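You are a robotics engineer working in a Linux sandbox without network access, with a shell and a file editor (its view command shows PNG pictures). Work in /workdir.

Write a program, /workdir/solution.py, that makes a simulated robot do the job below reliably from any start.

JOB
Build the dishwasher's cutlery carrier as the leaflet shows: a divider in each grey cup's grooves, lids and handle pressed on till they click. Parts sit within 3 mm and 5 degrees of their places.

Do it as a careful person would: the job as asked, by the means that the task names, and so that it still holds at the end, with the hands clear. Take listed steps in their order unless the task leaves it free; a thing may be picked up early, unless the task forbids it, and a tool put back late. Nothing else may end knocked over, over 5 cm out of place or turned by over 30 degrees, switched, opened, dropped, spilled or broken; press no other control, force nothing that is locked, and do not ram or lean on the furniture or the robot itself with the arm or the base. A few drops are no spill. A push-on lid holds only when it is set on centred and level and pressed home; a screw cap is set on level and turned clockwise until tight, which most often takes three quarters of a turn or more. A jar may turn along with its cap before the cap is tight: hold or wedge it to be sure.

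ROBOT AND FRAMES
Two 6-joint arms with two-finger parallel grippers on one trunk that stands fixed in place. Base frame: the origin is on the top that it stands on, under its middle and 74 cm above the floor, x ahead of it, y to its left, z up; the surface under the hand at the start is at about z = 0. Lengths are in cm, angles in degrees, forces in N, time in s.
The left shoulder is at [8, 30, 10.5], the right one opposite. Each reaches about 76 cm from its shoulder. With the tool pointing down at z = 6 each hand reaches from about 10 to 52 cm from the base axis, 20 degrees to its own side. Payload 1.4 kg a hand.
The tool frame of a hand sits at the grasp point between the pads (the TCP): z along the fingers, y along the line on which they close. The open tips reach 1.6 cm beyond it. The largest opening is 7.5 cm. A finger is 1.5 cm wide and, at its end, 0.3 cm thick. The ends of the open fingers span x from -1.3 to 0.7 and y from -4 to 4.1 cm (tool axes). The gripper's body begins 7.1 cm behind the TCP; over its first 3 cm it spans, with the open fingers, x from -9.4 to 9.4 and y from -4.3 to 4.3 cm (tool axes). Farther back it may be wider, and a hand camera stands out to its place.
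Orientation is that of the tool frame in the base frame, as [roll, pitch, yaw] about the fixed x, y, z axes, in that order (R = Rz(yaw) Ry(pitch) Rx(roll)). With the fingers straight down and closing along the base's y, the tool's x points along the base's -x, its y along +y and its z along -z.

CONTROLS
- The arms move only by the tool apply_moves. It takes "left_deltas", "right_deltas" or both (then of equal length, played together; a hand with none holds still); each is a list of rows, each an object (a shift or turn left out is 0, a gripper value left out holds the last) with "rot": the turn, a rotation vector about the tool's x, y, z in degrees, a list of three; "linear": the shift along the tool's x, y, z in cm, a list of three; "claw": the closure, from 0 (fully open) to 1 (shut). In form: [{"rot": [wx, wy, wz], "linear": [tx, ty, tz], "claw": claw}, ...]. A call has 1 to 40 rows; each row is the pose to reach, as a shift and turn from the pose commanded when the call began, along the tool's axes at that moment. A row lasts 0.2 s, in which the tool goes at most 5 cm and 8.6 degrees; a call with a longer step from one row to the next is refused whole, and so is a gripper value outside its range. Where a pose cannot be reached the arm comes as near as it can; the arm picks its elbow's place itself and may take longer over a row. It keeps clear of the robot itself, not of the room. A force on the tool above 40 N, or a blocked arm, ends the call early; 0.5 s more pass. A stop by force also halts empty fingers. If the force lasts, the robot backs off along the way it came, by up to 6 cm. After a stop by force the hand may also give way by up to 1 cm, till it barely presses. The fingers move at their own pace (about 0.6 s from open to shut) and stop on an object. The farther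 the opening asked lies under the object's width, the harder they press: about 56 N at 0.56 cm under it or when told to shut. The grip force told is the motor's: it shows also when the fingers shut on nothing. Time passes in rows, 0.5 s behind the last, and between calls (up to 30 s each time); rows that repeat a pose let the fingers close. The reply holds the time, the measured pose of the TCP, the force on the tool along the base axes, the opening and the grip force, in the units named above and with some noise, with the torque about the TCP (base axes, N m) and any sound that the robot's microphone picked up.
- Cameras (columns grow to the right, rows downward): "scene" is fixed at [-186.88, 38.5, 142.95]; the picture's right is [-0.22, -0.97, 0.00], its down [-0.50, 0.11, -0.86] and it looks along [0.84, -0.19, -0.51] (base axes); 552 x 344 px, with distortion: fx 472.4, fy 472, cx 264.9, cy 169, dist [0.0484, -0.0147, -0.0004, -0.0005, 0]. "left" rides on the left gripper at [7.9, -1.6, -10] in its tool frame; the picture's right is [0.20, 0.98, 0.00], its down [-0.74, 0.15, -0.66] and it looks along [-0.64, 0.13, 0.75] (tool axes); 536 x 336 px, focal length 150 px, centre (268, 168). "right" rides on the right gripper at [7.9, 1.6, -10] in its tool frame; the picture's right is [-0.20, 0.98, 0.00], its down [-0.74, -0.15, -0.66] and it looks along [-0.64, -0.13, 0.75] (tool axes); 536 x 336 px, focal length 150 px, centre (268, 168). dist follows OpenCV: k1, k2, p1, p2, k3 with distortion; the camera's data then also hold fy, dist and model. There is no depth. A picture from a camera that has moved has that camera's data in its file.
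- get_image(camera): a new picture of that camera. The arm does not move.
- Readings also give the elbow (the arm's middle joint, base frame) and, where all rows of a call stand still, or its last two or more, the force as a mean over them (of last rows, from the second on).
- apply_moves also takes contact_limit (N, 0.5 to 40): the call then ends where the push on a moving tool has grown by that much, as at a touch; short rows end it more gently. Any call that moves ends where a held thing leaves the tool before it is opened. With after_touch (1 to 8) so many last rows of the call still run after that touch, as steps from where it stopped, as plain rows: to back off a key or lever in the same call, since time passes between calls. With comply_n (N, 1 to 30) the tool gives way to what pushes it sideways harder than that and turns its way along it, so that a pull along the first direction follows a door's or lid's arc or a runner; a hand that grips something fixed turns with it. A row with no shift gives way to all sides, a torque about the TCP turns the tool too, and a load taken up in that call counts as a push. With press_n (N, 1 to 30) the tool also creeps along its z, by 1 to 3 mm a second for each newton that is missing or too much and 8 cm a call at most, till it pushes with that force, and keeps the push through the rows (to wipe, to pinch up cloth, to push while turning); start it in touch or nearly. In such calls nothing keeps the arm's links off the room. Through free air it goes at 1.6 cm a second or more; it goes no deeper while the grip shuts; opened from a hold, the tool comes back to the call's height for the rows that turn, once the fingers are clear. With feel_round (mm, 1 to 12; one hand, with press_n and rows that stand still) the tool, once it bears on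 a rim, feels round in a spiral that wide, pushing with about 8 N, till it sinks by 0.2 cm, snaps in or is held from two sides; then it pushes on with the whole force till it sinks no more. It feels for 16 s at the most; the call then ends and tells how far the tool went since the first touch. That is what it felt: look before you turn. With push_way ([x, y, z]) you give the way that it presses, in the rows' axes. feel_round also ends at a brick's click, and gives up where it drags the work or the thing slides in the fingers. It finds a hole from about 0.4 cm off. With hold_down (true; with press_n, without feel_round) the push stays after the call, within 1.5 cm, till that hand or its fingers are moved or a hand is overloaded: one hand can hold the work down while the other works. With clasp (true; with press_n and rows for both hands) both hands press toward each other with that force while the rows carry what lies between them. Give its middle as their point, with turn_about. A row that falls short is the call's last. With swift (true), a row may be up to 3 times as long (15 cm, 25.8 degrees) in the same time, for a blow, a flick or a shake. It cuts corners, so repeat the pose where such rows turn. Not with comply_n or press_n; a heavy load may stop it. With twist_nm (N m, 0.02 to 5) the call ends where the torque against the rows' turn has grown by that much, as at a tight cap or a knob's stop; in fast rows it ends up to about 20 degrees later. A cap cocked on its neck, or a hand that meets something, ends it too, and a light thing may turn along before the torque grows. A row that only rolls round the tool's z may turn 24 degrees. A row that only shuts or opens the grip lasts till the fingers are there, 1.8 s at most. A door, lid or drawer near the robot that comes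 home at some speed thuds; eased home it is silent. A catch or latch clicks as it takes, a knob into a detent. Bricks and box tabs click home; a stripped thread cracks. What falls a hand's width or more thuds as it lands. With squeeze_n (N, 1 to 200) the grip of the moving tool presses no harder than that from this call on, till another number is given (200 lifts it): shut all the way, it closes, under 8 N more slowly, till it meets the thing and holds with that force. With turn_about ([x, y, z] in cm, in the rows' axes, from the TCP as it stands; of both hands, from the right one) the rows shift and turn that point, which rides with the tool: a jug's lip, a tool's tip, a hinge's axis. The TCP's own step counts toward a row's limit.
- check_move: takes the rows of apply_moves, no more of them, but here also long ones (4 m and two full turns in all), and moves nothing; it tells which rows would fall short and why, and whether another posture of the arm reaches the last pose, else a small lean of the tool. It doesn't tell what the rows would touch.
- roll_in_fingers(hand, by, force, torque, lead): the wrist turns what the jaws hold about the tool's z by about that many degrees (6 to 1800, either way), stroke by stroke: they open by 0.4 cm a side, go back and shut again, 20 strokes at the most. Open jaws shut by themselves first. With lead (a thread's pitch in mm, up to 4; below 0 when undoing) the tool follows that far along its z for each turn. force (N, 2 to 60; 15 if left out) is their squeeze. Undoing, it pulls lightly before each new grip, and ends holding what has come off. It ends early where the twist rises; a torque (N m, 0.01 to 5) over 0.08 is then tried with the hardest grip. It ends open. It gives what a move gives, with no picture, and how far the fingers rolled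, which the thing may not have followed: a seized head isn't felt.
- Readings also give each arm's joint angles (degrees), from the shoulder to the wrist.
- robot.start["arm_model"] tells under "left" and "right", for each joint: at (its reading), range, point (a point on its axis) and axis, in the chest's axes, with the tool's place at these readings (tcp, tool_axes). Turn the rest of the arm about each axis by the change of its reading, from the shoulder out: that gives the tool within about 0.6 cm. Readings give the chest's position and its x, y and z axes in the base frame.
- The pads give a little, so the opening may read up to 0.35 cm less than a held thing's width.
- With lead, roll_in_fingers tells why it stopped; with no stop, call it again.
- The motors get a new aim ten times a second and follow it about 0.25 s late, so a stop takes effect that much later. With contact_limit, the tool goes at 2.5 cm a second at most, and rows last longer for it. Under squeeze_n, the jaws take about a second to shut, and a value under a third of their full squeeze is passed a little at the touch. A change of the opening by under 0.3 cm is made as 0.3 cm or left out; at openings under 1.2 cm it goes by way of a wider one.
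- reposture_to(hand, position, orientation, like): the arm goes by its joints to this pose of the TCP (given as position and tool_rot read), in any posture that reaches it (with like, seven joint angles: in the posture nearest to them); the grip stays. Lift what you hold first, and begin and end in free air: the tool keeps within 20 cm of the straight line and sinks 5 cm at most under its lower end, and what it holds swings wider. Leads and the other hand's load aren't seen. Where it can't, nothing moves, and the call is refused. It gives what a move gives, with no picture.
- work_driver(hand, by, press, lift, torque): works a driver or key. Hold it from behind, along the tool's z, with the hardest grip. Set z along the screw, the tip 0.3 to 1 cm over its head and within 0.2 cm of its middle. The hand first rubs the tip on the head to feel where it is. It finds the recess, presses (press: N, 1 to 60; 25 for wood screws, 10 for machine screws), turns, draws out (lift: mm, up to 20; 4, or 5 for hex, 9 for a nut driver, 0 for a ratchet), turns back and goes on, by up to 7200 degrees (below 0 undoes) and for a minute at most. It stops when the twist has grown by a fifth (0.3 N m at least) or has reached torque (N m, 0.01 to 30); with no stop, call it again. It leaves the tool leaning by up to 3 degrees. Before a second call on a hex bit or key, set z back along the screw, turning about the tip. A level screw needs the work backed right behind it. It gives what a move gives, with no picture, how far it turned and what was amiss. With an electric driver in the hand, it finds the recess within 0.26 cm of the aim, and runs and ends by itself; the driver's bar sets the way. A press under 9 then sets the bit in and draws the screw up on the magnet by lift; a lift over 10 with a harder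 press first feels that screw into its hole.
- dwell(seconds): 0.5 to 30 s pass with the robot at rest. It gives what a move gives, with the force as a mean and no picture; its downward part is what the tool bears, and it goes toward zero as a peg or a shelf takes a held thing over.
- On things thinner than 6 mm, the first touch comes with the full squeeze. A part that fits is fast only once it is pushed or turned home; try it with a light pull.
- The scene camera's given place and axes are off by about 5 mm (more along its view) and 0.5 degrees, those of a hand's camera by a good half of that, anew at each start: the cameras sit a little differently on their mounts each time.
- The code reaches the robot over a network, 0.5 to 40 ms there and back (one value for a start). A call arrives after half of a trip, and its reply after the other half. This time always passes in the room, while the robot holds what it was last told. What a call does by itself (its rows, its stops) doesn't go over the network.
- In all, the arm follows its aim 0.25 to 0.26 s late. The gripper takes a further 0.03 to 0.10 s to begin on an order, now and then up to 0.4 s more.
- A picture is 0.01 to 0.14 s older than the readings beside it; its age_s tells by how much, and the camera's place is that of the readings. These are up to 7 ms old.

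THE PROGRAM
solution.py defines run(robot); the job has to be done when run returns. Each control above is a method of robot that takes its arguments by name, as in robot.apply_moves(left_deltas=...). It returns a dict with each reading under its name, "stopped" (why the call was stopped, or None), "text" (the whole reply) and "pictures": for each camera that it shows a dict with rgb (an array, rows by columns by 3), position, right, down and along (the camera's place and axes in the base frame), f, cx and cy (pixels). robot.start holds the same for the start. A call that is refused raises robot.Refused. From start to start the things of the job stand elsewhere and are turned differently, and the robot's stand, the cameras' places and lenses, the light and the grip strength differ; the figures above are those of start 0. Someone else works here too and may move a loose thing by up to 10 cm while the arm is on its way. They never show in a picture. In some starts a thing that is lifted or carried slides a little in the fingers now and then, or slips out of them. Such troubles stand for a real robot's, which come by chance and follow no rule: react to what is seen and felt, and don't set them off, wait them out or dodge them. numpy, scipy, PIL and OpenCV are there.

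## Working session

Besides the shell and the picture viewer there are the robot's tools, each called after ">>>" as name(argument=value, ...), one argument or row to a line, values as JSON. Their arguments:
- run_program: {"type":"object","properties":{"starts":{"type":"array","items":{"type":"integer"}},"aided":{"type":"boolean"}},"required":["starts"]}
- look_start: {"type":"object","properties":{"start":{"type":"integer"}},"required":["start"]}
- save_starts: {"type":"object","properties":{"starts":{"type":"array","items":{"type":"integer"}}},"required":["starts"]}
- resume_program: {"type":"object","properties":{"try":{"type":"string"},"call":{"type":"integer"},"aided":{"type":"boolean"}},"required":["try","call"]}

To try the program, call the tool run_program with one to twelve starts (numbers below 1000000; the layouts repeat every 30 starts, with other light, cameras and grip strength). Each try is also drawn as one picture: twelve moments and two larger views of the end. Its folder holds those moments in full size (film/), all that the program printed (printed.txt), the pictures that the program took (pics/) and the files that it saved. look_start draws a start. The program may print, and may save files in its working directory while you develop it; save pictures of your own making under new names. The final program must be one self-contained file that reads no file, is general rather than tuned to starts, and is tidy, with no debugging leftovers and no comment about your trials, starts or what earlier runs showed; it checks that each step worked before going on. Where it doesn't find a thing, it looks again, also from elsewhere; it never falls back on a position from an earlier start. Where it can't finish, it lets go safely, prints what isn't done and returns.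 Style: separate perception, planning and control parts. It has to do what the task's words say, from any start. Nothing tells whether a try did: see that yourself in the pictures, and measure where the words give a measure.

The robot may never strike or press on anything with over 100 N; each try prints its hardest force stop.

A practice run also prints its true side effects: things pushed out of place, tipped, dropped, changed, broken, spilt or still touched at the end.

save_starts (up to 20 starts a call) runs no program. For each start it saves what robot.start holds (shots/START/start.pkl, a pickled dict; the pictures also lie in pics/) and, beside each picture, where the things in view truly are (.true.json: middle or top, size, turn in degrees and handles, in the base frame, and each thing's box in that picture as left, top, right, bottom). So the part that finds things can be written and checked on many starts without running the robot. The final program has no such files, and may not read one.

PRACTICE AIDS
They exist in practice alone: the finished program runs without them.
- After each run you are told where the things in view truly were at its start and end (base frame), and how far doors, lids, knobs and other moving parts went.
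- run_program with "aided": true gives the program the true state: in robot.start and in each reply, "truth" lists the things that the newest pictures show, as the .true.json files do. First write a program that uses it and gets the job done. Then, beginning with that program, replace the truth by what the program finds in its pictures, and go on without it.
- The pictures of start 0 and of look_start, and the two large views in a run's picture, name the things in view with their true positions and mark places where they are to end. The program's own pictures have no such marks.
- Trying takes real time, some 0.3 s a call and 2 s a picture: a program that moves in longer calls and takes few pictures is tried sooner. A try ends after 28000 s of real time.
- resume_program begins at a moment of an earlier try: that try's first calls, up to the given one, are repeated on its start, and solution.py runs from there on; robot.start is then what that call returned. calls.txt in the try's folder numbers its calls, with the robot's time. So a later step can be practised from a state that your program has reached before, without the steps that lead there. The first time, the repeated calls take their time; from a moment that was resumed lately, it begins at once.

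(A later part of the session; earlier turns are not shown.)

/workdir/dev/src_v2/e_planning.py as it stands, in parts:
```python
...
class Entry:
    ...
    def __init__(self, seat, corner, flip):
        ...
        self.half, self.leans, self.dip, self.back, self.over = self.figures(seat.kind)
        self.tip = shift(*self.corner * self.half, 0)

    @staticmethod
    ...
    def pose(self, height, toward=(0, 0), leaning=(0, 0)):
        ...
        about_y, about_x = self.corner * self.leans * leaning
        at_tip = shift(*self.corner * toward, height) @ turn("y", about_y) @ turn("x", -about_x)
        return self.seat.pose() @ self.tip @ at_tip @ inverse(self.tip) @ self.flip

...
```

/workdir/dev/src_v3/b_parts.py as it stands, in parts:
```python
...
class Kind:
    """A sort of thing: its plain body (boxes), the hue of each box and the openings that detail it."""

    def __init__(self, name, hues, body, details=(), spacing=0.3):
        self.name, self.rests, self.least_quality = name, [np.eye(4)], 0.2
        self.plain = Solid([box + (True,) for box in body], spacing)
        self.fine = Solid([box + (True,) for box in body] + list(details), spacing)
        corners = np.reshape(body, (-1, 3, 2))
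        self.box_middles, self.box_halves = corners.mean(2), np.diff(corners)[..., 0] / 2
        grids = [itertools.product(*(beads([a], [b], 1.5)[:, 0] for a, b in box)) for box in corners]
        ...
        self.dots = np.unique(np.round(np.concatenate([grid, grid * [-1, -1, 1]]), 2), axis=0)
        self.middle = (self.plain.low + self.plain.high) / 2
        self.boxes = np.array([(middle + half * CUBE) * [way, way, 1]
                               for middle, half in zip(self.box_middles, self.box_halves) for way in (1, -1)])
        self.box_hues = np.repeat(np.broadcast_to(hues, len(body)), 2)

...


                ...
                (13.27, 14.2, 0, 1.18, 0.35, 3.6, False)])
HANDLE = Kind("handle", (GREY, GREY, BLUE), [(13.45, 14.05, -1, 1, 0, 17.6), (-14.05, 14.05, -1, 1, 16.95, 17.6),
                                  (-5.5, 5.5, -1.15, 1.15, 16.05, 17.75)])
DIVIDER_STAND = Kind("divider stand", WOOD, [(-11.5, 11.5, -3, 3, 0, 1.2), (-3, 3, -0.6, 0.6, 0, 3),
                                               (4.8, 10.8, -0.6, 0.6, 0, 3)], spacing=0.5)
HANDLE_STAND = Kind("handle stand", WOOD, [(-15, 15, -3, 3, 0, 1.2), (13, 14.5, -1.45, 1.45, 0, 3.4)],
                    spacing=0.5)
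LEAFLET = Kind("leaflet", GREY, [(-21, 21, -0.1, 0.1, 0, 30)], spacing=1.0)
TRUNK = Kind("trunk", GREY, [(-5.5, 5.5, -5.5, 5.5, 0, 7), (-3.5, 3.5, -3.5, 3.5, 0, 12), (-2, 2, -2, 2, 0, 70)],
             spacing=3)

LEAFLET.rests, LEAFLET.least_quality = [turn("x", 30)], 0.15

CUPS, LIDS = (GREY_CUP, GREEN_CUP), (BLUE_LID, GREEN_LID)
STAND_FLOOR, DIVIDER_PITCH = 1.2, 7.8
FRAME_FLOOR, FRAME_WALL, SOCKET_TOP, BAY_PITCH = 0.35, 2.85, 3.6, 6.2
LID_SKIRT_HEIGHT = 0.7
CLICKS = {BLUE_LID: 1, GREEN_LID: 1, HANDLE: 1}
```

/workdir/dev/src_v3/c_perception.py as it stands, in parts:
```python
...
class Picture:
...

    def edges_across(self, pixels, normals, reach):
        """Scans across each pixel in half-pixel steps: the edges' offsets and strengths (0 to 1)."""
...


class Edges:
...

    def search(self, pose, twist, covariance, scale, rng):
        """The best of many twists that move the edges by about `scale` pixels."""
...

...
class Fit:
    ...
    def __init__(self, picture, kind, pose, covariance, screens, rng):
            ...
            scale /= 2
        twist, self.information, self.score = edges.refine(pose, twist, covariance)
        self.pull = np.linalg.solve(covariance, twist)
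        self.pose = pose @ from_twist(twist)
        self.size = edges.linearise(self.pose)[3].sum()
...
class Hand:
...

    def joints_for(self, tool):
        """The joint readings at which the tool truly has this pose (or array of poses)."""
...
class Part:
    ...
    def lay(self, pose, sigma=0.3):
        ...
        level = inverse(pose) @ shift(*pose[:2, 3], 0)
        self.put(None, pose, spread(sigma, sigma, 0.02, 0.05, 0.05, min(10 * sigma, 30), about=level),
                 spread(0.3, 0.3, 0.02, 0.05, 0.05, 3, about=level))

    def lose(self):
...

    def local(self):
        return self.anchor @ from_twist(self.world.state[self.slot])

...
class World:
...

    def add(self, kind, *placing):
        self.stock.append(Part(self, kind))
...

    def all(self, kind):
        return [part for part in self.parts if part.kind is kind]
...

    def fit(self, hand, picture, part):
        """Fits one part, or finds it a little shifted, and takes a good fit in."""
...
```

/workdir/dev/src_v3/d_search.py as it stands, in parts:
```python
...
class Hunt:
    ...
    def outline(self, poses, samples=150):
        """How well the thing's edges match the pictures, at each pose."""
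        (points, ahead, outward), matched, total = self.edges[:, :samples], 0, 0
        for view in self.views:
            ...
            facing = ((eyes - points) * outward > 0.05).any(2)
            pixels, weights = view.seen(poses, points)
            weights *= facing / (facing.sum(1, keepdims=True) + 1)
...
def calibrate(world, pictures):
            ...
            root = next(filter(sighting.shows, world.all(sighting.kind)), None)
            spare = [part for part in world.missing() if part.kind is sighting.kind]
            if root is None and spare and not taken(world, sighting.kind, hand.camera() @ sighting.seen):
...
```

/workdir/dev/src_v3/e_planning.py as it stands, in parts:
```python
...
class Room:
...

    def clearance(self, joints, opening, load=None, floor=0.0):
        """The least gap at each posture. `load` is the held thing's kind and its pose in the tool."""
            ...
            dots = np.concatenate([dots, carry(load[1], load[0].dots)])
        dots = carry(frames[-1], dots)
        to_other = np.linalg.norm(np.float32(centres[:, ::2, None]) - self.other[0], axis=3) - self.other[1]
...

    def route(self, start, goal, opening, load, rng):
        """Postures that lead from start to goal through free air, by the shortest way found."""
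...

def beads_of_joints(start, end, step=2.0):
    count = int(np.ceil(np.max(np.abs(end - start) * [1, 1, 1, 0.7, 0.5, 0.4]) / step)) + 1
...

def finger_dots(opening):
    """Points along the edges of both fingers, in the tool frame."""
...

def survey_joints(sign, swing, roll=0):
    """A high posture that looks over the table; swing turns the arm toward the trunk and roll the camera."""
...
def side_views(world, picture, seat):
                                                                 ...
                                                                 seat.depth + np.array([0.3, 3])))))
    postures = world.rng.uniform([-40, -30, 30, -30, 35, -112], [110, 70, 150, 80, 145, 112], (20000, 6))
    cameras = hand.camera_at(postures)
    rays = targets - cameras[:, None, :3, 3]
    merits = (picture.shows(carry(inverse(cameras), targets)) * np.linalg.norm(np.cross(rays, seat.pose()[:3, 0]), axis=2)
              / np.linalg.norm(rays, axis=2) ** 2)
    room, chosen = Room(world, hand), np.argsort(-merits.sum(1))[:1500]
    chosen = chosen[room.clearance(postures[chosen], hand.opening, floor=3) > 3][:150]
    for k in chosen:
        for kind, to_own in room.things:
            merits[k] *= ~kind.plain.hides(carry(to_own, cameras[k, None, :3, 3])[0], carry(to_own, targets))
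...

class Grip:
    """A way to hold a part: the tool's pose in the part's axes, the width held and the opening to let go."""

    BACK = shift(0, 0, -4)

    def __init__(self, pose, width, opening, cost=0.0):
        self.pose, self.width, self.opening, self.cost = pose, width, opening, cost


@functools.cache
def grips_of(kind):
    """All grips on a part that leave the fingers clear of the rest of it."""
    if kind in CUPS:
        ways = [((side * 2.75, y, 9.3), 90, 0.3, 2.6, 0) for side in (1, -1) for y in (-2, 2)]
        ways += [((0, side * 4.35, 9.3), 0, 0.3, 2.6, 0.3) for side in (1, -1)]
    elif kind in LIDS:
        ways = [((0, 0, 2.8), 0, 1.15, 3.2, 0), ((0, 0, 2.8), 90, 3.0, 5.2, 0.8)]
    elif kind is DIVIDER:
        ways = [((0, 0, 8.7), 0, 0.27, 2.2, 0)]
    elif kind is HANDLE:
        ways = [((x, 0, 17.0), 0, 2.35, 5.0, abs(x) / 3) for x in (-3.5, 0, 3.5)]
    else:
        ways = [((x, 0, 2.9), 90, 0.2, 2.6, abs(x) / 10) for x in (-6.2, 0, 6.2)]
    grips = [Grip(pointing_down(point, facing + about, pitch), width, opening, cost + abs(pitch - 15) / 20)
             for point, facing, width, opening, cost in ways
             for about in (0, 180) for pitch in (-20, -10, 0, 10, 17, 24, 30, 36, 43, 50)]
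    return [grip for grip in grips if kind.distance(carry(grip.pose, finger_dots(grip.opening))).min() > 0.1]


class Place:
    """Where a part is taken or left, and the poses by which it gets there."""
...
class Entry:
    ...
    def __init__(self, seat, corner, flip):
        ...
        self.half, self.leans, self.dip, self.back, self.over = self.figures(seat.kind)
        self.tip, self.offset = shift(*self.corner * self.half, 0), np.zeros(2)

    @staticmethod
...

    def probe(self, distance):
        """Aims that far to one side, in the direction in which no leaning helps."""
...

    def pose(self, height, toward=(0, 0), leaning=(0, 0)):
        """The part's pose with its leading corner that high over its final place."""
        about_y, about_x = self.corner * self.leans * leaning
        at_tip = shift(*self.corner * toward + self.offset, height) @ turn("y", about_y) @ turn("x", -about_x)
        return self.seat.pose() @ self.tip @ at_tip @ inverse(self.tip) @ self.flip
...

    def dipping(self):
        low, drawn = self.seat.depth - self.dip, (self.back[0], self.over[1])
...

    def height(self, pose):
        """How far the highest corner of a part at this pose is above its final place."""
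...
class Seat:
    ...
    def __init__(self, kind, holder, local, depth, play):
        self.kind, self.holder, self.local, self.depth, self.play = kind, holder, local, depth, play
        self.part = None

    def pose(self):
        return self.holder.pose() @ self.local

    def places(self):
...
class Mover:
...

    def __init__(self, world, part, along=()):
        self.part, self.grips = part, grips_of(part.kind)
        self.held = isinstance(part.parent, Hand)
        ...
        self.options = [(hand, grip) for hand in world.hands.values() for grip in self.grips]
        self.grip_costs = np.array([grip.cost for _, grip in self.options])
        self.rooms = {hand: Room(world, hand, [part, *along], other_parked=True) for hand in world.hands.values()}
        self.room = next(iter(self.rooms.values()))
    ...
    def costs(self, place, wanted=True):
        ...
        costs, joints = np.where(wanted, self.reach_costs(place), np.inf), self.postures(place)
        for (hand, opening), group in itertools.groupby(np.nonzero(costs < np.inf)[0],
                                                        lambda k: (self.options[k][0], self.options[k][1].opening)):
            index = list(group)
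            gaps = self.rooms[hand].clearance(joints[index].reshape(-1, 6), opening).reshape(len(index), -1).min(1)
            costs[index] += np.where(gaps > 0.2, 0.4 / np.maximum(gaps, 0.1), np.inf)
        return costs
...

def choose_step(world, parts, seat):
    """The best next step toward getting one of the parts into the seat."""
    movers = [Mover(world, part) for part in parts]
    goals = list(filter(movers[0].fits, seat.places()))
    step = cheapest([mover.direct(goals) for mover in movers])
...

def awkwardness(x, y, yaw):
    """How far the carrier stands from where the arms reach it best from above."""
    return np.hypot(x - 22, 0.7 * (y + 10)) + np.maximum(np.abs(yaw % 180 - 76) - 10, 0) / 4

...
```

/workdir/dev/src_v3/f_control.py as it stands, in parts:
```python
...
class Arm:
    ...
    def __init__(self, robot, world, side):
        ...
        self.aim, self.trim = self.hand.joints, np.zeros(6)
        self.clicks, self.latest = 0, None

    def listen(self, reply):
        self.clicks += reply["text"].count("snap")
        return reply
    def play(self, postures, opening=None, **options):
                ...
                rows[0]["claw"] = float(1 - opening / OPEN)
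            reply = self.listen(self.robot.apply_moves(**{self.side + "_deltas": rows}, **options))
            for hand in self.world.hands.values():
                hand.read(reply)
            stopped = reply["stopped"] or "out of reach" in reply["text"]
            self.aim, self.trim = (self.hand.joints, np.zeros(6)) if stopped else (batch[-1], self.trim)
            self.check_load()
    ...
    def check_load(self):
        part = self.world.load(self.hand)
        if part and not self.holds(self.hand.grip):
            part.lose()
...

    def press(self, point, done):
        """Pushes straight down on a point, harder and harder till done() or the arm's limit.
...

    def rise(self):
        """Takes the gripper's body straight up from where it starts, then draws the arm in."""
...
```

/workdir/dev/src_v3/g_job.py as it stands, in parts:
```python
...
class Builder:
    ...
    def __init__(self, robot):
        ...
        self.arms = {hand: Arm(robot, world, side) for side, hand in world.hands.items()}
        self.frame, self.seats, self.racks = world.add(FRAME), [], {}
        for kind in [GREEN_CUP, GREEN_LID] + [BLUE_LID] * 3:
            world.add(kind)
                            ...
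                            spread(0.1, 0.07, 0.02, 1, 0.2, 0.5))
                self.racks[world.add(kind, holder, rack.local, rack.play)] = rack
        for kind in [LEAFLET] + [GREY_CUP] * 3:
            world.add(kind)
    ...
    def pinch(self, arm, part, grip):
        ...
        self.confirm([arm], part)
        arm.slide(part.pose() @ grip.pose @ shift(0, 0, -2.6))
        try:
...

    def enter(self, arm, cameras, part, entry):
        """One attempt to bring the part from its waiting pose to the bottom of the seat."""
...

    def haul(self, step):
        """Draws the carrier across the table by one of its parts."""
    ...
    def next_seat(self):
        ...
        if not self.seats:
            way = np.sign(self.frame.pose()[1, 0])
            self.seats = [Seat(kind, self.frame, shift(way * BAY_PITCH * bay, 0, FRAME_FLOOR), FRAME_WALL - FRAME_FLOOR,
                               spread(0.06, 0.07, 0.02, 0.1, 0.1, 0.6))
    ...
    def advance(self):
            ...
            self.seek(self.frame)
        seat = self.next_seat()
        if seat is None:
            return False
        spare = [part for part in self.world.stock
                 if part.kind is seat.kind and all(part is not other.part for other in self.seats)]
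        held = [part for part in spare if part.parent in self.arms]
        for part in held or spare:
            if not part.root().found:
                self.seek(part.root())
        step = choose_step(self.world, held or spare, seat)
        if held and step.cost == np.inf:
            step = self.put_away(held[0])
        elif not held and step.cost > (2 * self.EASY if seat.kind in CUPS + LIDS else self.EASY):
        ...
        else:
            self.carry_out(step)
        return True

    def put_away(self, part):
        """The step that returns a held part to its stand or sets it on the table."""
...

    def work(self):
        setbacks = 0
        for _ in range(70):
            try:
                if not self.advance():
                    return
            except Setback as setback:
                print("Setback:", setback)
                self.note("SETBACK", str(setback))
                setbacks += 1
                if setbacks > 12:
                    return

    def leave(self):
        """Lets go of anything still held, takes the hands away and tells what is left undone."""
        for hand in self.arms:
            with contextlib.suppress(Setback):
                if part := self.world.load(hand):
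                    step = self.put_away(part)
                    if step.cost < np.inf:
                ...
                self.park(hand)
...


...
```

```bash
cd /workdir; cat > dev/ed.py <<'E'
def edit(path,*pairs):
    path='/workdir/'+path; s=open(path).read()
    for a,b in zip(pairs[::2],pairs[1::2]):
        if isinstance(a,tuple):
            assert s.count(a[0])==1,(path,'start',s.count(a[0]),a[0]); i=s.index(a[0]); j=s.index(a[1],i+1) if a[1] else len(s); s=s[:i]+b+s[j:]
        else:
            assert s.count(a)==1,(path,s.count(a),a); s=s.replace(a,b)
    open(path,'w').write(s)
E
cd dev; python3 - <<'E'
from ed import edit
edit('src/b_parts.py',
'''    """A sort of thing: its plain body (boxes), the hue of each box and the openings that detail it."""

    def __init__(self, name, hues, body, details=(), spacing=0.3):
        self.name, self.rests, self.least_quality = name, [np.eye(4)], 0.2
''','''    """A sort of thing: its plain body (boxes), the hue of each box and the openings that detail it.

    The roughness tells how far the true thing may differ from this shape.
    """

    def __init__(self, name, hues, body, details=(), spacing=0.3, roughness=0.02):
        self.name, self.rests, self.least_quality = name, [np.eye(4)], 0.2
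''',
'''        self.middle = (self.plain.low + self.plain.high) / 2
''','''        self.middle = (self.plain.low + self.plain.high) / 2
        self.roughness = roughness ** 2 * spread(1, 1, 1, 4, 4, 4, about=shift(*self.middle))
''',
('HANDLE = Kind("handle"','LEAFLET.rests'),'''HANDLE = Kind("handle", (GREY, GREY, BLUE),
              [(13.45, 14.05, -1, 1, 0, 17.6), (-14.05, 14.05, -1, 1, 16.95, 17.6), (-5.5, 5.5, -1.15, 1.15, 16.05, 17.75)])
DIVIDER_STAND = Kind("divider stand", WOOD,
                     [(-11.5, 11.5, -3, 3, 0, 1.2), (-3, 3, -0.6, 0.6, 0, 3), (4.8, 10.8, -0.6, 0.6, 0, 3)],
                     spacing=0.5, roughness=0.15)
HANDLE_STAND = Kind("handle stand", WOOD, [(-15, 15, -3, 3, 0, 1.2), (13, 14.5, -1.45, 1.45, 0, 3.4)],
                    spacing=0.5, roughness=0.12)
LEAFLET = Kind("leaflet", GREY, [(-21, 21, -0.1, 0.1, 0, 30)], spacing=1.0, roughness=0.4)
TRUNK = Kind("trunk", GREY, [(-5.5, 5.5, -5.5, 5.5, 0, 7), (-3.5, 3.5, -3.5, 3.5, 0, 12), (-2, 2, -2, 2, 0, 70)],
             spacing=3)
GRIPPER = Solid([(0, 1.6, 0, 0.8, -1.8, 1.4, True), (0, 3, 0, 2, -5.6, -1.8, True), (0, 6, 0, 4.5, -20, -5.6, True)], 3)

''',
'FRAME_FLOOR, FRAME_WALL, SOCKET_TOP, BAY_PITCH = 0.35, 2.85, 3.6, 6.2\nLID_SKIRT_HEIGHT = 0.7',
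'FRAME_FLOOR, FRAME_WALL, SOCKET_TOP, BAY_PITCH = 0.4, 2.85, 3.6, 6.2\nLID_SKIRT_HEIGHT, GROOVE_DEPTH = 0.7, 8.65')

edit('src/c_perception.py',
'''    def edges_across(self''','''    def runs_along(self, points, ahead):
        """How well an edge runs from each point (in the camera's axes) toward the one ahead of it."""
        pixels = self.project(points)
        run = self.project(ahead) - pixels
        direction = np.round(np.arctan2(run[..., 1:], run[..., :1]) * 8 / np.pi).astype(int) % 8
        return np.take_along_axis(self.lookup(self.directions, pixels), direction, -1)[..., 0]

    def edges_across(self''',
'''    def search(self, pose, twist''','''    def match(self, poses):
        """A quick score for each of many poses."""
        points, ahead = (carry(np.float32(poses), np.float32(self.points + k * self.along)) for k in (0, 0.2))
        return np.mean(self.picture.runs_along(points, ahead) * self.picture.shows(points), 1)

    def search(self, pose, twist''',
'''        twist, self.information, self.score = edges.refine(pose, twist, covariance)
        self.pull = np.linalg.solve(covariance, twist)
''','''        twist, information, self.score = edges.refine(pose, twist, covariance)
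        trust = np.linalg.inv(np.eye(6) + information @ kind.roughness)
        self.information, self.pull = trust @ information, trust @ np.linalg.solve(covariance, twist)
''',
'''        self.put(None, pose, spread(sigma, sigma, 0.02, 0.05, 0.05, min(10 * sigma, 30), about=level),
                 spread(0.3, 0.3, 0.02, 0.05, 0.05, 3, about=level))
''','''        self.put(None, pose, spread(sigma, sigma, 0.01, 0.03, 0.03, min(10 * sigma, 30), about=level),
                 spread(0.3, 0.3, 0.002, 0.01, 0.01, 3, about=level))
''',
('    def fit(self, hand, picture, part):',None),'''    def fit(self, hand, picture, part, widely=False):
        """Fits one part, or finds it shifted, and takes a good fit in."""
        def fit_at(pose, covariance):
            return Fit(picture, part.kind, pose, covariance, screens, self.rng)

        pose, jacobian = self.seen_from(hand, part)
        screens = [(other.kind.plain, place) for other, place in self.screens(hand).items() if other is not part]
        screens.append((GRIPPER, inverse(hand.camera()) @ self.other(hand).pose() @ shift(-1, 0, 0)))
        covariance, root = jacobian @ self.covariance @ jacobian.T, part.root()
        fit = fit_at(pose, covariance)
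        if fit.score < 0.7 and fit.share > 0.25:
            lever = jacobian[:, root.slot]
            shifted = fit_at(pose, covariance + lever @ root.slack @ lever.T)
            if shifted.good() and shifted.score > fit.score + 0.05:
                root.loosen(root.slack)
                fit = shifted
        if widely and fit.score < 0.55 and fit.size > 40 and fit.share > 0.25:
            edges, options = Edges.in_view(picture, part.kind.plain, pose, screens, 100), []
            for link in {root, part}:
                lever, own = jacobian[:, link.slot], inverse(link.pose()) @ part.pose()
                slips = link.slips(2500)
                poses = pose @ inverse(own) @ slips @ own
                options += [(fit_at(poses[k], covariance + lever @ link.slack @ lever.T / 2), link, slips[k])
                            for k in np.argsort(-edges.match(poses))[:3]]
            slipped, link, slip = max(options, key=lambda option: option[0].score)
            if slipped.good() and slipped.score > max(fit.score + 0.12, 0.55):
                link.put(link.parent, link.local() @ slip, link.slack)
                fit = slipped
        if fit.good():
            self.absorb(hand, part, fit.pose, fit.information, fit.pull)
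        return fit

    def largest_first(self, hand, picture):
        screens = self.screens(hand)
        return sorted(screens, key=lambda part: -picture.size_of(part.kind, screens[part]))

    def track(self, hand, picture, wanted=(), most=6):
        """Fits the wanted things and those that show best, what the other hand holds last, and returns their fits."""
        order = [part for rank, part in enumerate(self.largest_first(hand, picture)) if rank < most or part in wanted]
        order.sort(key=lambda part: part.parent is self.other(hand))
        fits = {part: self.fit(hand, picture, part) for part in order}
        for part in order:
            if fits[part].score < 0.55 and (part in wanted or isinstance(part.parent, Part) and fits[part].share > 0.5):
                fits[part] = self.fit(hand, picture, part, widely=True)
        return fits


''',
'''    def local(self):
''','''    def slips(self, count):
        """Random motions of the part in its own axes, well beyond its slack."""
        twists = self.world.rng.multivariate_normal(np.zeros(6), 9 * self.slack, count, method="eigh")
        return np.linalg.matrix_power(np.array([from_twist(twist / 8) for twist in twists]), 8)

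    def local(self):
''')

edit('src/d_search.py',
('            pixels, weights = view.seen(poses, points)','            matched, total ='),'''            weights = view.seen(poses, points)[1] * facing / (facing.sum(1, keepdims=True) + 1)
            match = view.picture.runs_along(*(carry(np.float32(view.to_camera @ poses), row) for row in (points, ahead)))
''')

edit('src/e_planning.py',
('    def clearance(self, joints','        dots = carry(frames[-1], dots)'),'''    def clearance(self, joints, dots, floor=0.0):
        """The least gap at each posture. The dots, in the tool frame, outline the fingers and what they hold."""
        frames = self.hand.frames(joints)
        centres, radii = arm_balls(frames)
''',
('    def route(self','def beads_of_joints'),'''    def aloft(self, postures, dots):
        """Those postures that are free and keep the hand above whatever else may stand on the table."""
        postures = postures[self.hand.frames(postures)[-1][:, 2, 3] > 17]
        return postures[self.clearance(postures, dots, floor=2.5) > 2]

    def route(self, start, goal, dots, rng):
        """Postures that lead from start to goal through free air: two trees grow from the ends till they meet."""
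        at_start, at_goal = self.clearance(np.array([start, goal]), dots, floor=2.5)

        def farthest(a, b):
            path = beads_of_joints(a, b)
            from_start, to_goal = (np.abs(path - end).max(1) for end in (start, goal))
            needed = np.minimum(np.minimum(at_start + from_start / 15, at_goal + to_goal / 15) - 0.2, 1.5)
            blocked = np.nonzero(self.clearance(path, dots, floor=2.5) < needed)[0]
            return path[max(blocked[0] - 2, 0)] if len(blocked) else b

        def straightened(corners):
            stops = np.concatenate([np.linspace(a, b, 4)[:-1] for a, b in zip(corners, corners[1:])] + [corners[-1:]])
            kept = [0]
            while kept[-1] < len(stops) - 1:
                kept.append(next(k for k in range(len(stops) - 1, kept[-1], -1)
                                 if k == kept[-1] + 1 or np.allclose(farthest(stops[kept[-1]], stops[k]), stops[k])))
            return stops[kept]

        if np.allclose(farthest(start, goal), goal):
            return [start, goal]
        vias = (start + rng.uniform(-0.1, 1.1, (500, 6)) * (goal - start) + rng.normal(0, 1, (500, 6)) * [8, 10, 10, 10, 15, 20]
                + rng.uniform(0, 1, (500, 6)) * [0, -30, -10, -30, 0, 0])
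        vias = self.aloft(np.clip(vias, JOINT_LOW + 4, JOINT_HIGH - 4), dots)
        trees = [[start]], [[goal]]
        for count, via in enumerate(sorted(vias, key=lambda via: effort(start, via) + effort(via, goal))):
            for tree in trees[::(-1) ** count]:
                chain = min(tree, key=lambda chain: effort(chain[-1], via))
                via = farthest(chain[-1], via)
                tree.append(chain + [via])
            if np.allclose(trees[0][-1][-1], trees[1][-1][-1]):
                return straightened(straightened(trees[1][-1] + trees[0][-1][-2::-1])[::-1])
        raise Setback(f"no free way for the {self.hand.side} arm")


def effort(start, end):
    return np.linalg.norm((end - start) * [1, 1, 1, 0.7, 0.5, 0.3])


''',
('def finger_dots','def survey_joints'),'''def finger_dots(opening, shut=None):
    """Points along the edges of both fingers, in the tool frame, and along their ends while they close that far."""
    stages = [(opening, 8)] + [(width, 4) for width in np.arange(shut or opening, opening, 0.6)]
    return np.concatenate([beads(corners[k], corners[k + 4], 0.6)
                           for width, edges in stages for corners in finger_corners(width) for k in range(edges)])


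''',
('    postures = world.rng.uniform([-40','    for k in chosen:'),'''    postures = world.rng.uniform([-40, -30, 30, -30, 35, -112], [110, 70, 150, 80, 145, 112], (20000, 6))
    cameras = hand.camera_at(postures)
    rays, seen = targets - cameras[:, None, :3, 3], carry(inverse(cameras), targets)
    distances = np.linalg.norm(rays, axis=2)
    merits = (picture.shows(seen) * (seen[..., 2] > 0.7 * distances) * (distances.min(1, keepdims=True) > 15)
              * np.linalg.norm(np.cross(rays, seat.pose()[:3, 0]), axis=2) / distances ** 2)
    room, chosen = Room(world, hand), np.argsort(-merits.sum(1))[:1500]
    chosen = chosen[room.aloft(postures[chosen], finger_dots(hand.opening))][:150]
''',
'''        """Those postures that are free and keep the hand above whatever else may stand on the table."""
        postures = postures[self.hand.frames(postures)[-1][:, 2, 3] > 17]
        return postures[self.clearance(postures, dots, floor=2.5) > 2]
''','''        """Which postures are free and keep the hand above whatever else may stand on the table."""
        high = self.hand.frames(postures)[-1][:, 2, 3] > 16
        high[high] = self.clearance(postures[high], dots, floor=2.5) > 2
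        return high
''',
'''        vias = self.aloft(np.clip(vias, JOINT_LOW + 4, JOINT_HIGH - 4), dots)
''','''        vias = np.clip(vias, JOINT_LOW + 4, JOINT_HIGH - 4)
        vias = vias[self.aloft(vias, dots)]
''',
('class Grip:','class Place:'),'''class Grip:
    """A way to hold a part: the tool's pose in the part's axes, the width held and the opening to let go."""

    BACK = shift(0, 0, -4.6)

    def __init__(self, pose, width, opening, cost=0.0):
        self.pose, self.width, self.opening, self.cost = pose, width, opening, cost


@functools.cache
def grips_of(kind):
    """All grips on a part that leave the fingers clear of the rest of it."""
    if kind in CUPS:
        ways = [((side * 2.75, y, 8.9), 90, 0.3, 2.6, 0) for side in (1, -1) for y in (-2, 2)]
        ways += [((0, side * 4.35, z), 0, 0.3, 2.6, cost) for side in (1, -1) for z, cost in ((8.9, 0.3), (9.4, 0.8))]
    elif kind in LIDS:
        ways = [((0, 0, 2.8), 0, 1.15, 3.2, 0), ((0, 0, 2.8), 90, 3.0, 5.2, 0.8)]
    elif kind is DIVIDER:
        ways = [((0, 0, z), 0, 0.27, 2.2, cost) for z, cost in ((8.2, 0), (8.7, 0.5))]
    elif kind is HANDLE:
        ways = [((x, 0, 16.7), 0, 2.35, 5.0, abs(x) / 3) for x in (-3.5, 0, 3.5)]
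    else:
        ways = [((x, 0, 2.9), 90, 0.2, 2.6, abs(x) / 10) for x in (-6.2, 0, 6.2)]
    grips = [Grip(pointing_down(point, facing + about, pitch), width, opening, cost + abs(pitch - 15) / 20)
             for point, facing, width, opening, cost in ways
             for about in (0, 180) for pitch in (-20, -10, 0, 10, 17, 24, 30, 36, 43, 50)]
    return [grip for grip in grips if kind.distance(carry(grip.pose, finger_dots(grip.opening))).min() > 0.1]


''',
"        self.tip, self.offset = shift(*self.corner * self.half, 0), np.zeros(2)\n","        self.tip = shift(*self.corner * self.half, 0)\n",
('    def probe(self','    def pose(self, height'),'',
"shift(*self.corner * toward + self.offset, height)","shift(*self.corner * toward, height)",
('    def dipping(self):','    def height(self'),'''    def stages(self, sweep):
        """For each rim that the part has to pass, its paths as speed and poses.

        In the direction in which no leaning helps, the part is swept to and fro on the rim till it drops in.
        """
        low, drawn, sweeps = self.seat.depth - self.dip, (self.back[0], self.over[1]), (0, sweep, -sweep, 0)
        dip = [self.pose(low, self.back, (1, 1))]
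        rise = [self.pose(low, drawn, (1, 1)), self.pose(low, drawn, (1, 0)), self.pose(low, (self.over[0], 0), (1, 0)),
                self.pose(low, (self.over[0], 0)), self.pose(low - 0.3)]
        if self.seat.kind is HANDLE:
            feel = [self.pose(low, (x, self.back[1]), (1, 1)) for x in sweeps]
            return [[(0.15, feel), (0.4, rise)], [(0.4, [self.pose(low - 1.2)])]]
        if self.seat.kind is DIVIDER:
            feel = [self.pose(GROOVE_DEPTH - 0.35, (0, y)) for y in sweeps] + [self.pose(GROOVE_DEPTH - 0.9)]
            return [[(0.4, dip + rise)], [(0.15, feel)]]
        return [[(0.4, dip + rise)]]

    def reached(self, pose, wanted):
        """Whether a part at this pose is as low as wanted, and in line with the seat."""
        aside = np.abs((inverse(wanted) @ pose)[:2, 3]).max()
        return self.height(pose) < self.height(wanted) + 0.45 and aside < 0.4

''',
'''        self.part = None

    def pose(self):
        return self.holder.pose() @ self.local
''','''        self.slack = play + spread(0, 0, 0.5, 0.5, 0.5, 0)
        self.part, self.pushes = None, 0

    def pose(self):
        return self.holder.pose() @ self.local

    def fill(self, part, doubt=0.0):
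        """Takes the part to sit here, or up to about `doubt` higher."""
        self.part = part
        part.put(self.holder, self.local, self.play + spread(0, 0, doubt, 0, 0, 0), self.slack)

    def rise(self):
        """How high its part stands above its place."""
        return (inverse(self.local) @ self.part.local())[2, 3]
''',
'''    def __init__(self, world, part, along=()):
''','''    def __init__(self, world, part, along=(), whim=0.0):
''',
'''        self.grip_costs = np.array([grip.cost for _, grip in self.options])
''','''        self.grip_costs = [grip.cost for _, grip in self.options] + world.rng.uniform(0, whim, len(self.options))
''',
'''        for (hand, opening), group in itertools.groupby(np.nonzero(costs < np.inf)[0],
                                                        lambda k: (self.options[k][0], self.options[k][1].opening)):
            index = list(group)
            gaps = self.rooms[hand].clearance(joints[index].reshape(-1, 6), opening).reshape(len(index), -1).min(1)
''','''        groups = [(hand, grip.opening, grip.width) for hand, grip in self.options]
        for (hand, *widths), group in itertools.groupby(np.nonzero(costs < np.inf)[0], lambda k: groups[k]):
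            index = list(group)
            gaps = self.rooms[hand].clearance(joints[index].reshape(-1, 6), finger_dots(*widths)).reshape(len(index), -1).min(1)
''',
'''def choose_step(world, parts, seat):
    """The best next step toward getting one of the parts into the seat."""
    movers = [Mover(world, part) for part in parts]
''','''def choose_step(world, parts, seat, whim):
    """The best next step toward getting one of the parts into the seat; with whim, other grips get their turn."""
    movers = [Mover(world, part, whim=whim) for part in parts]
''',
'''def awkwardness(x, y, yaw):''','''HANDY_YAW = 76


def awkwardness(x, y, yaw):''',
'np.abs(yaw % 180 - 76)','np.abs(yaw % 180 - HANDY_YAW)')

edit('src/f_control.py',
'''            reply = self.listen(self.robot.apply_moves(**{self.side + "_deltas": rows}, **options))
''','''            try:
                reply = self.listen(self.robot.apply_moves(**{self.side + "_deltas": rows}, **options))
            except self.robot.Refused as refusal:
                raise Setback(f"a move was refused: {refusal}") from refusal
''',
('        part = self.world.load(self.hand)\n        load =','    def joints_for'),'''        load, dots = self.world.load(self.hand), finger_dots(max(self.hand.opening, opening or 0))
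        if load:
            dots = np.concatenate([dots, carry(load.local(), load.kind.dots)])
        corners = Room(self.world, self.hand).route(self.hand.joints, goal, dots, self.world.rng)
        self.trim = np.zeros(6)
        if not self.follow([self.aim, *corners[1:]], 3.0 if load else 4.0, opening=opening):
            raise Setback(f"the {self.side} arm was stopped on its way")
        if not load and np.abs(self.aim - self.hand.joints).max() > 1.0:
            self.aim = self.hand.joints

''')

edit('src/g_job.py',
"        self.frame, self.seats, self.racks = world.add(FRAME), [], {}\n","        self.frame, self.seats, self.racks, self.setbacks = world.add(FRAME), [], {}, 0\n",
"                self.racks[world.add(kind, holder, rack.local, rack.play)] = rack\n","                rack.fill(world.add(kind))\n                self.racks[rack.part] = rack\n",
"shift(0, 0, -2.6))","shift(0, 0, -3.0))",
('    def enter(self','    def haul(self'),'''    def enter(self, arm, cameras, part, entry, sweep):
        """One attempt to bring the part from its waiting pose past the rims of the seat."""
        def tool(pose):
            return pose @ inverse(part.local())

        tip, holder = (part.local() @ entry.flip @ entry.tip)[:3, 3], entry.seat.holder
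        self.confirm(cameras, part, holder)
        arm.settle(tool(entry.poised()), 0.25, tip, 2)
        self.confirm(cameras, part, holder)
        arm.settle(tool(entry.poised()), 0.15, tip, 2)
        for paths in entry.stages(sweep):
            for speed, poses in paths:
                arm.slide(*map(tool, poses), speed=speed)
            for camera in cameras:
                camera.look(part, holder)
            self.note("level", entry.height(poses[-1]), entry.height(part.pose()), to_twist(inverse(entry.seat.pose() @ entry.flip) @ part.pose()) * [1, 1, 1, 57, 57, 57])
            if not entry.reached(part.pose(), poses[-1]):
                return False
        return True

    def lower(self, arm, part, seat, tool):
        """Takes a part that is inside its seat down to the bottom, where a lid or the handle has to click."""
        if seat.depth > 1:
            arm.slide(raised(tool, -0.2), speed=1.0, contact_limit=12)
        return part.kind not in CLICKS or seat not in self.seats or arm.press(seat.pose()[:3, 3])

    def insert(self, arm, part, entry):
        """Seats the held part, trying anew if it meets a rim."""
        def tool(pose):
            return pose @ inverse(part.local())

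        seat, cameras, arm.clicked = entry.seat, [arm], False
        arm.travel(arm.joints_for(tool(entry.approach()[0])))
        if len(entry.approach()) > 1:
            arm.look(part, seat.holder)
            arm.slide(tool(entry.waiting()))
        for attempt, sweep in enumerate((0.25, 0.35, 0.35, 0.5)):
            if attempt == (0 if part.kind is HANDLE else 2):
                cameras += self.watcher(arm, seat)
            if self.enter(arm, cameras, part, entry, sweep) and self.lower(arm, part, seat, tool(entry.pose(0))):
                self.note("lowered", entry.height(part.pose()))
                seat.fill(part, 0.2 + max(entry.height(part.pose()), 0))
                return
            self.note("attempt failed")
            arm.slide(tool(entry.pose(seat.depth + 0.5)), tool(entry.waiting()))
            for root in (part, seat.holder.root()):
                root.loosen(root.slack / 4)
        raise Setback(f"the {part.kind.name} does not go in")

    def carry_out(self, step):
        arm, part, place = self.use(step.hand), step.part, step.place
        self.note(part.kind.name, step.hand.side, "cost", step.cost, step.grip.pose[:3, 3], place.entry.corner if place.entry else place.pose[:2, 3])
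        if part.parent is not step.hand:
            self.take(arm, part, step.grip)
        if place.entry:
            self.insert(arm, part, place.entry)
        else:
            self.set_down(arm, part, place.pose)
        self.withdraw(arm, step.grip)
        self.confirm([arm], part)

    def push_home(self, seat):
        """Grips a part that stands too high in its seat and takes it down."""
        part = seat.part
        seat.pushes += 1
        place = Place(raised(part.pose(), -seat.rise()), [part.pose()])
        step = Mover(self.world, part).direct([place])
        self.note("push home", part.kind.name, seat.rise(), step.cost)
        if step.cost < np.inf:
            arm = self.use(step.hand)
            self.pinch(arm, part, step.grip)
            arm.clicked = False
            try:
                self.lower(arm, part, seat, raised(arm.hand.pose(), -seat.rise()))
                seat.fill(part, 0.3)
            finally:
                self.withdraw(arm, step.grip)
            self.confirm([arm], part)

''',
"            way = np.sign(self.frame.pose()[1, 0])\n","            way = np.sign(np.cos(np.radians(heading(self.frame.pose()) - HANDY_YAW)))\n",
('        seat = self.next_seat()\n        if seat is None','        spare = ['),'''        seat = self.next_seat()
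        proud = [other for other in self.seats if other.part and other.rise() > 0.4 and other.pushes < 2]
        if proud and not any(map(self.world.load, self.arms)):
            self.push_home(proud[0])
            return True
        if seat is None:
            return False
''',
'''        step = choose_step(self.world, held or spare, seat)
        if held and step.cost == np.inf:
''','''        step = choose_step(self.world, held or spare, seat, 0.7 * self.setbacks)
        if held and (step.cost == np.inf or self.setbacks % 3 == 2):
''',
'''            self.carry_out(step)
        return True
''','''            self.carry_out(step)
        self.setbacks *= seat.part is None
        return True
''',
('    def work(self):',None),'''    def work(self):
        for _ in range(80):
            try:
                if not self.advance():
                    return
            except (Setback, ValueError) as setback:
                print("Setback:", setback)
                self.note("SETBACK", repr(setback))
                self.setbacks += 1
                if self.setbacks > 9:
                    return

    def let_go(self, arm, part):
        """Puts a held part away, or else lowers it onto what lies beneath."""
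        with contextlib.suppress(Setback):
            step = self.put_away(part)
            if step.cost < np.inf:
                self.carry_out(step)
        if part.parent is arm.hand:
            with contextlib.suppress(Setback):
                arm.slide(raised(arm.hand.pose(), -carry(part.pose(), part.kind.dots)[:, 2].min()), contact_limit=6)
            part.lose()
            self.withdraw(arm, arm.hand.grip)

    def leave(self):
        """Lets go of anything still held, takes the hands away and tells what is left undone."""
        for hand, arm in self.arms.items():
            with contextlib.suppress(Setback):
                if part := self.world.load(hand):
                    self.let_go(arm, part)
                self.park(hand)
        undone = [part.kind for part in self.world.stock if part.kind in (*CUPS, *LIDS, DIVIDER, HANDLE)]
        for seat in self.seats:
            if seat.part and seat.rise() < 0.4:
                undone.remove(seat.kind)
        print("Not in place: " + ", ".join(kind.name for kind in undone) if undone else "The carrier is built.")


def run(robot):
    builder = Builder(robot)
    try:
        builder.survey()
        builder.work()
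    finally:
        builder.leave()
''')
edit('src/f_control.py',
"        self.clicks, self.latest = 0, None","        self.clicked, self.latest = False, None",
'        self.clicks += reply["text"].count("snap")','        self.clicked |= "snap" in reply["text"]',
('    def press(self','    def rise('),'''    def press(self, point):
        """Pushes straight down on a point, harder and harder till something clicks, and tells whether it did.

        Each soft joint is led by as much as it takes to bring up the force.
        """
        rest = self.hand.joints + self.trim
        axes = joint_axes(self.hand.sign, self.hand.frames(self.hand.joints))
        per_newton = -np.degrees((axes[2] + axes[3] * point[1] - axes[4] * point[0]) / 100 / self.STIFFNESS)
        for newtons in (10, 18, 24, 29, 34, 39):
            clicked_before = self.clicked
            if not self.follow([self.aim, rest + newtons * per_newton], 0.6) or clicked_before:
                break
        self.follow([self.aim, rest], 1.0)
        return self.clicked

''')
edit('src/b_parts.py','CLICKS = {BLUE_LID: 1, GREEN_LID: 1, HANDLE: 1}','CLICKING = (*LIDS, HANDLE)')
edit('src/g_job.py','part.kind not in CLICKS','part.kind not in CLICKING')
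edit('src/c_perception.py',('    def add(self, kind','    def all('),'''    def add(self, kind):
        self.stock.append(Part(self, kind))
        return self.stock[-1]

''')
E
python3 build.py; python3 -c "import prog"; tail -c 300 ../src/c_perception.py; head -3 ../src/d_search.py
```

```text
= {part: self.fit(hand, picture, part) for part in order}
        for part in order:
            if fits[part].score < 0.55 and (part in wanted or isinstance(part.parent, Part) and fits[part].share > 0.5):
                fits[part] = self.fit(hand, picture, part, widely=True)
        return fits


class View:
    """A picture, where its camera stood, and what the known things hide in it."""
```

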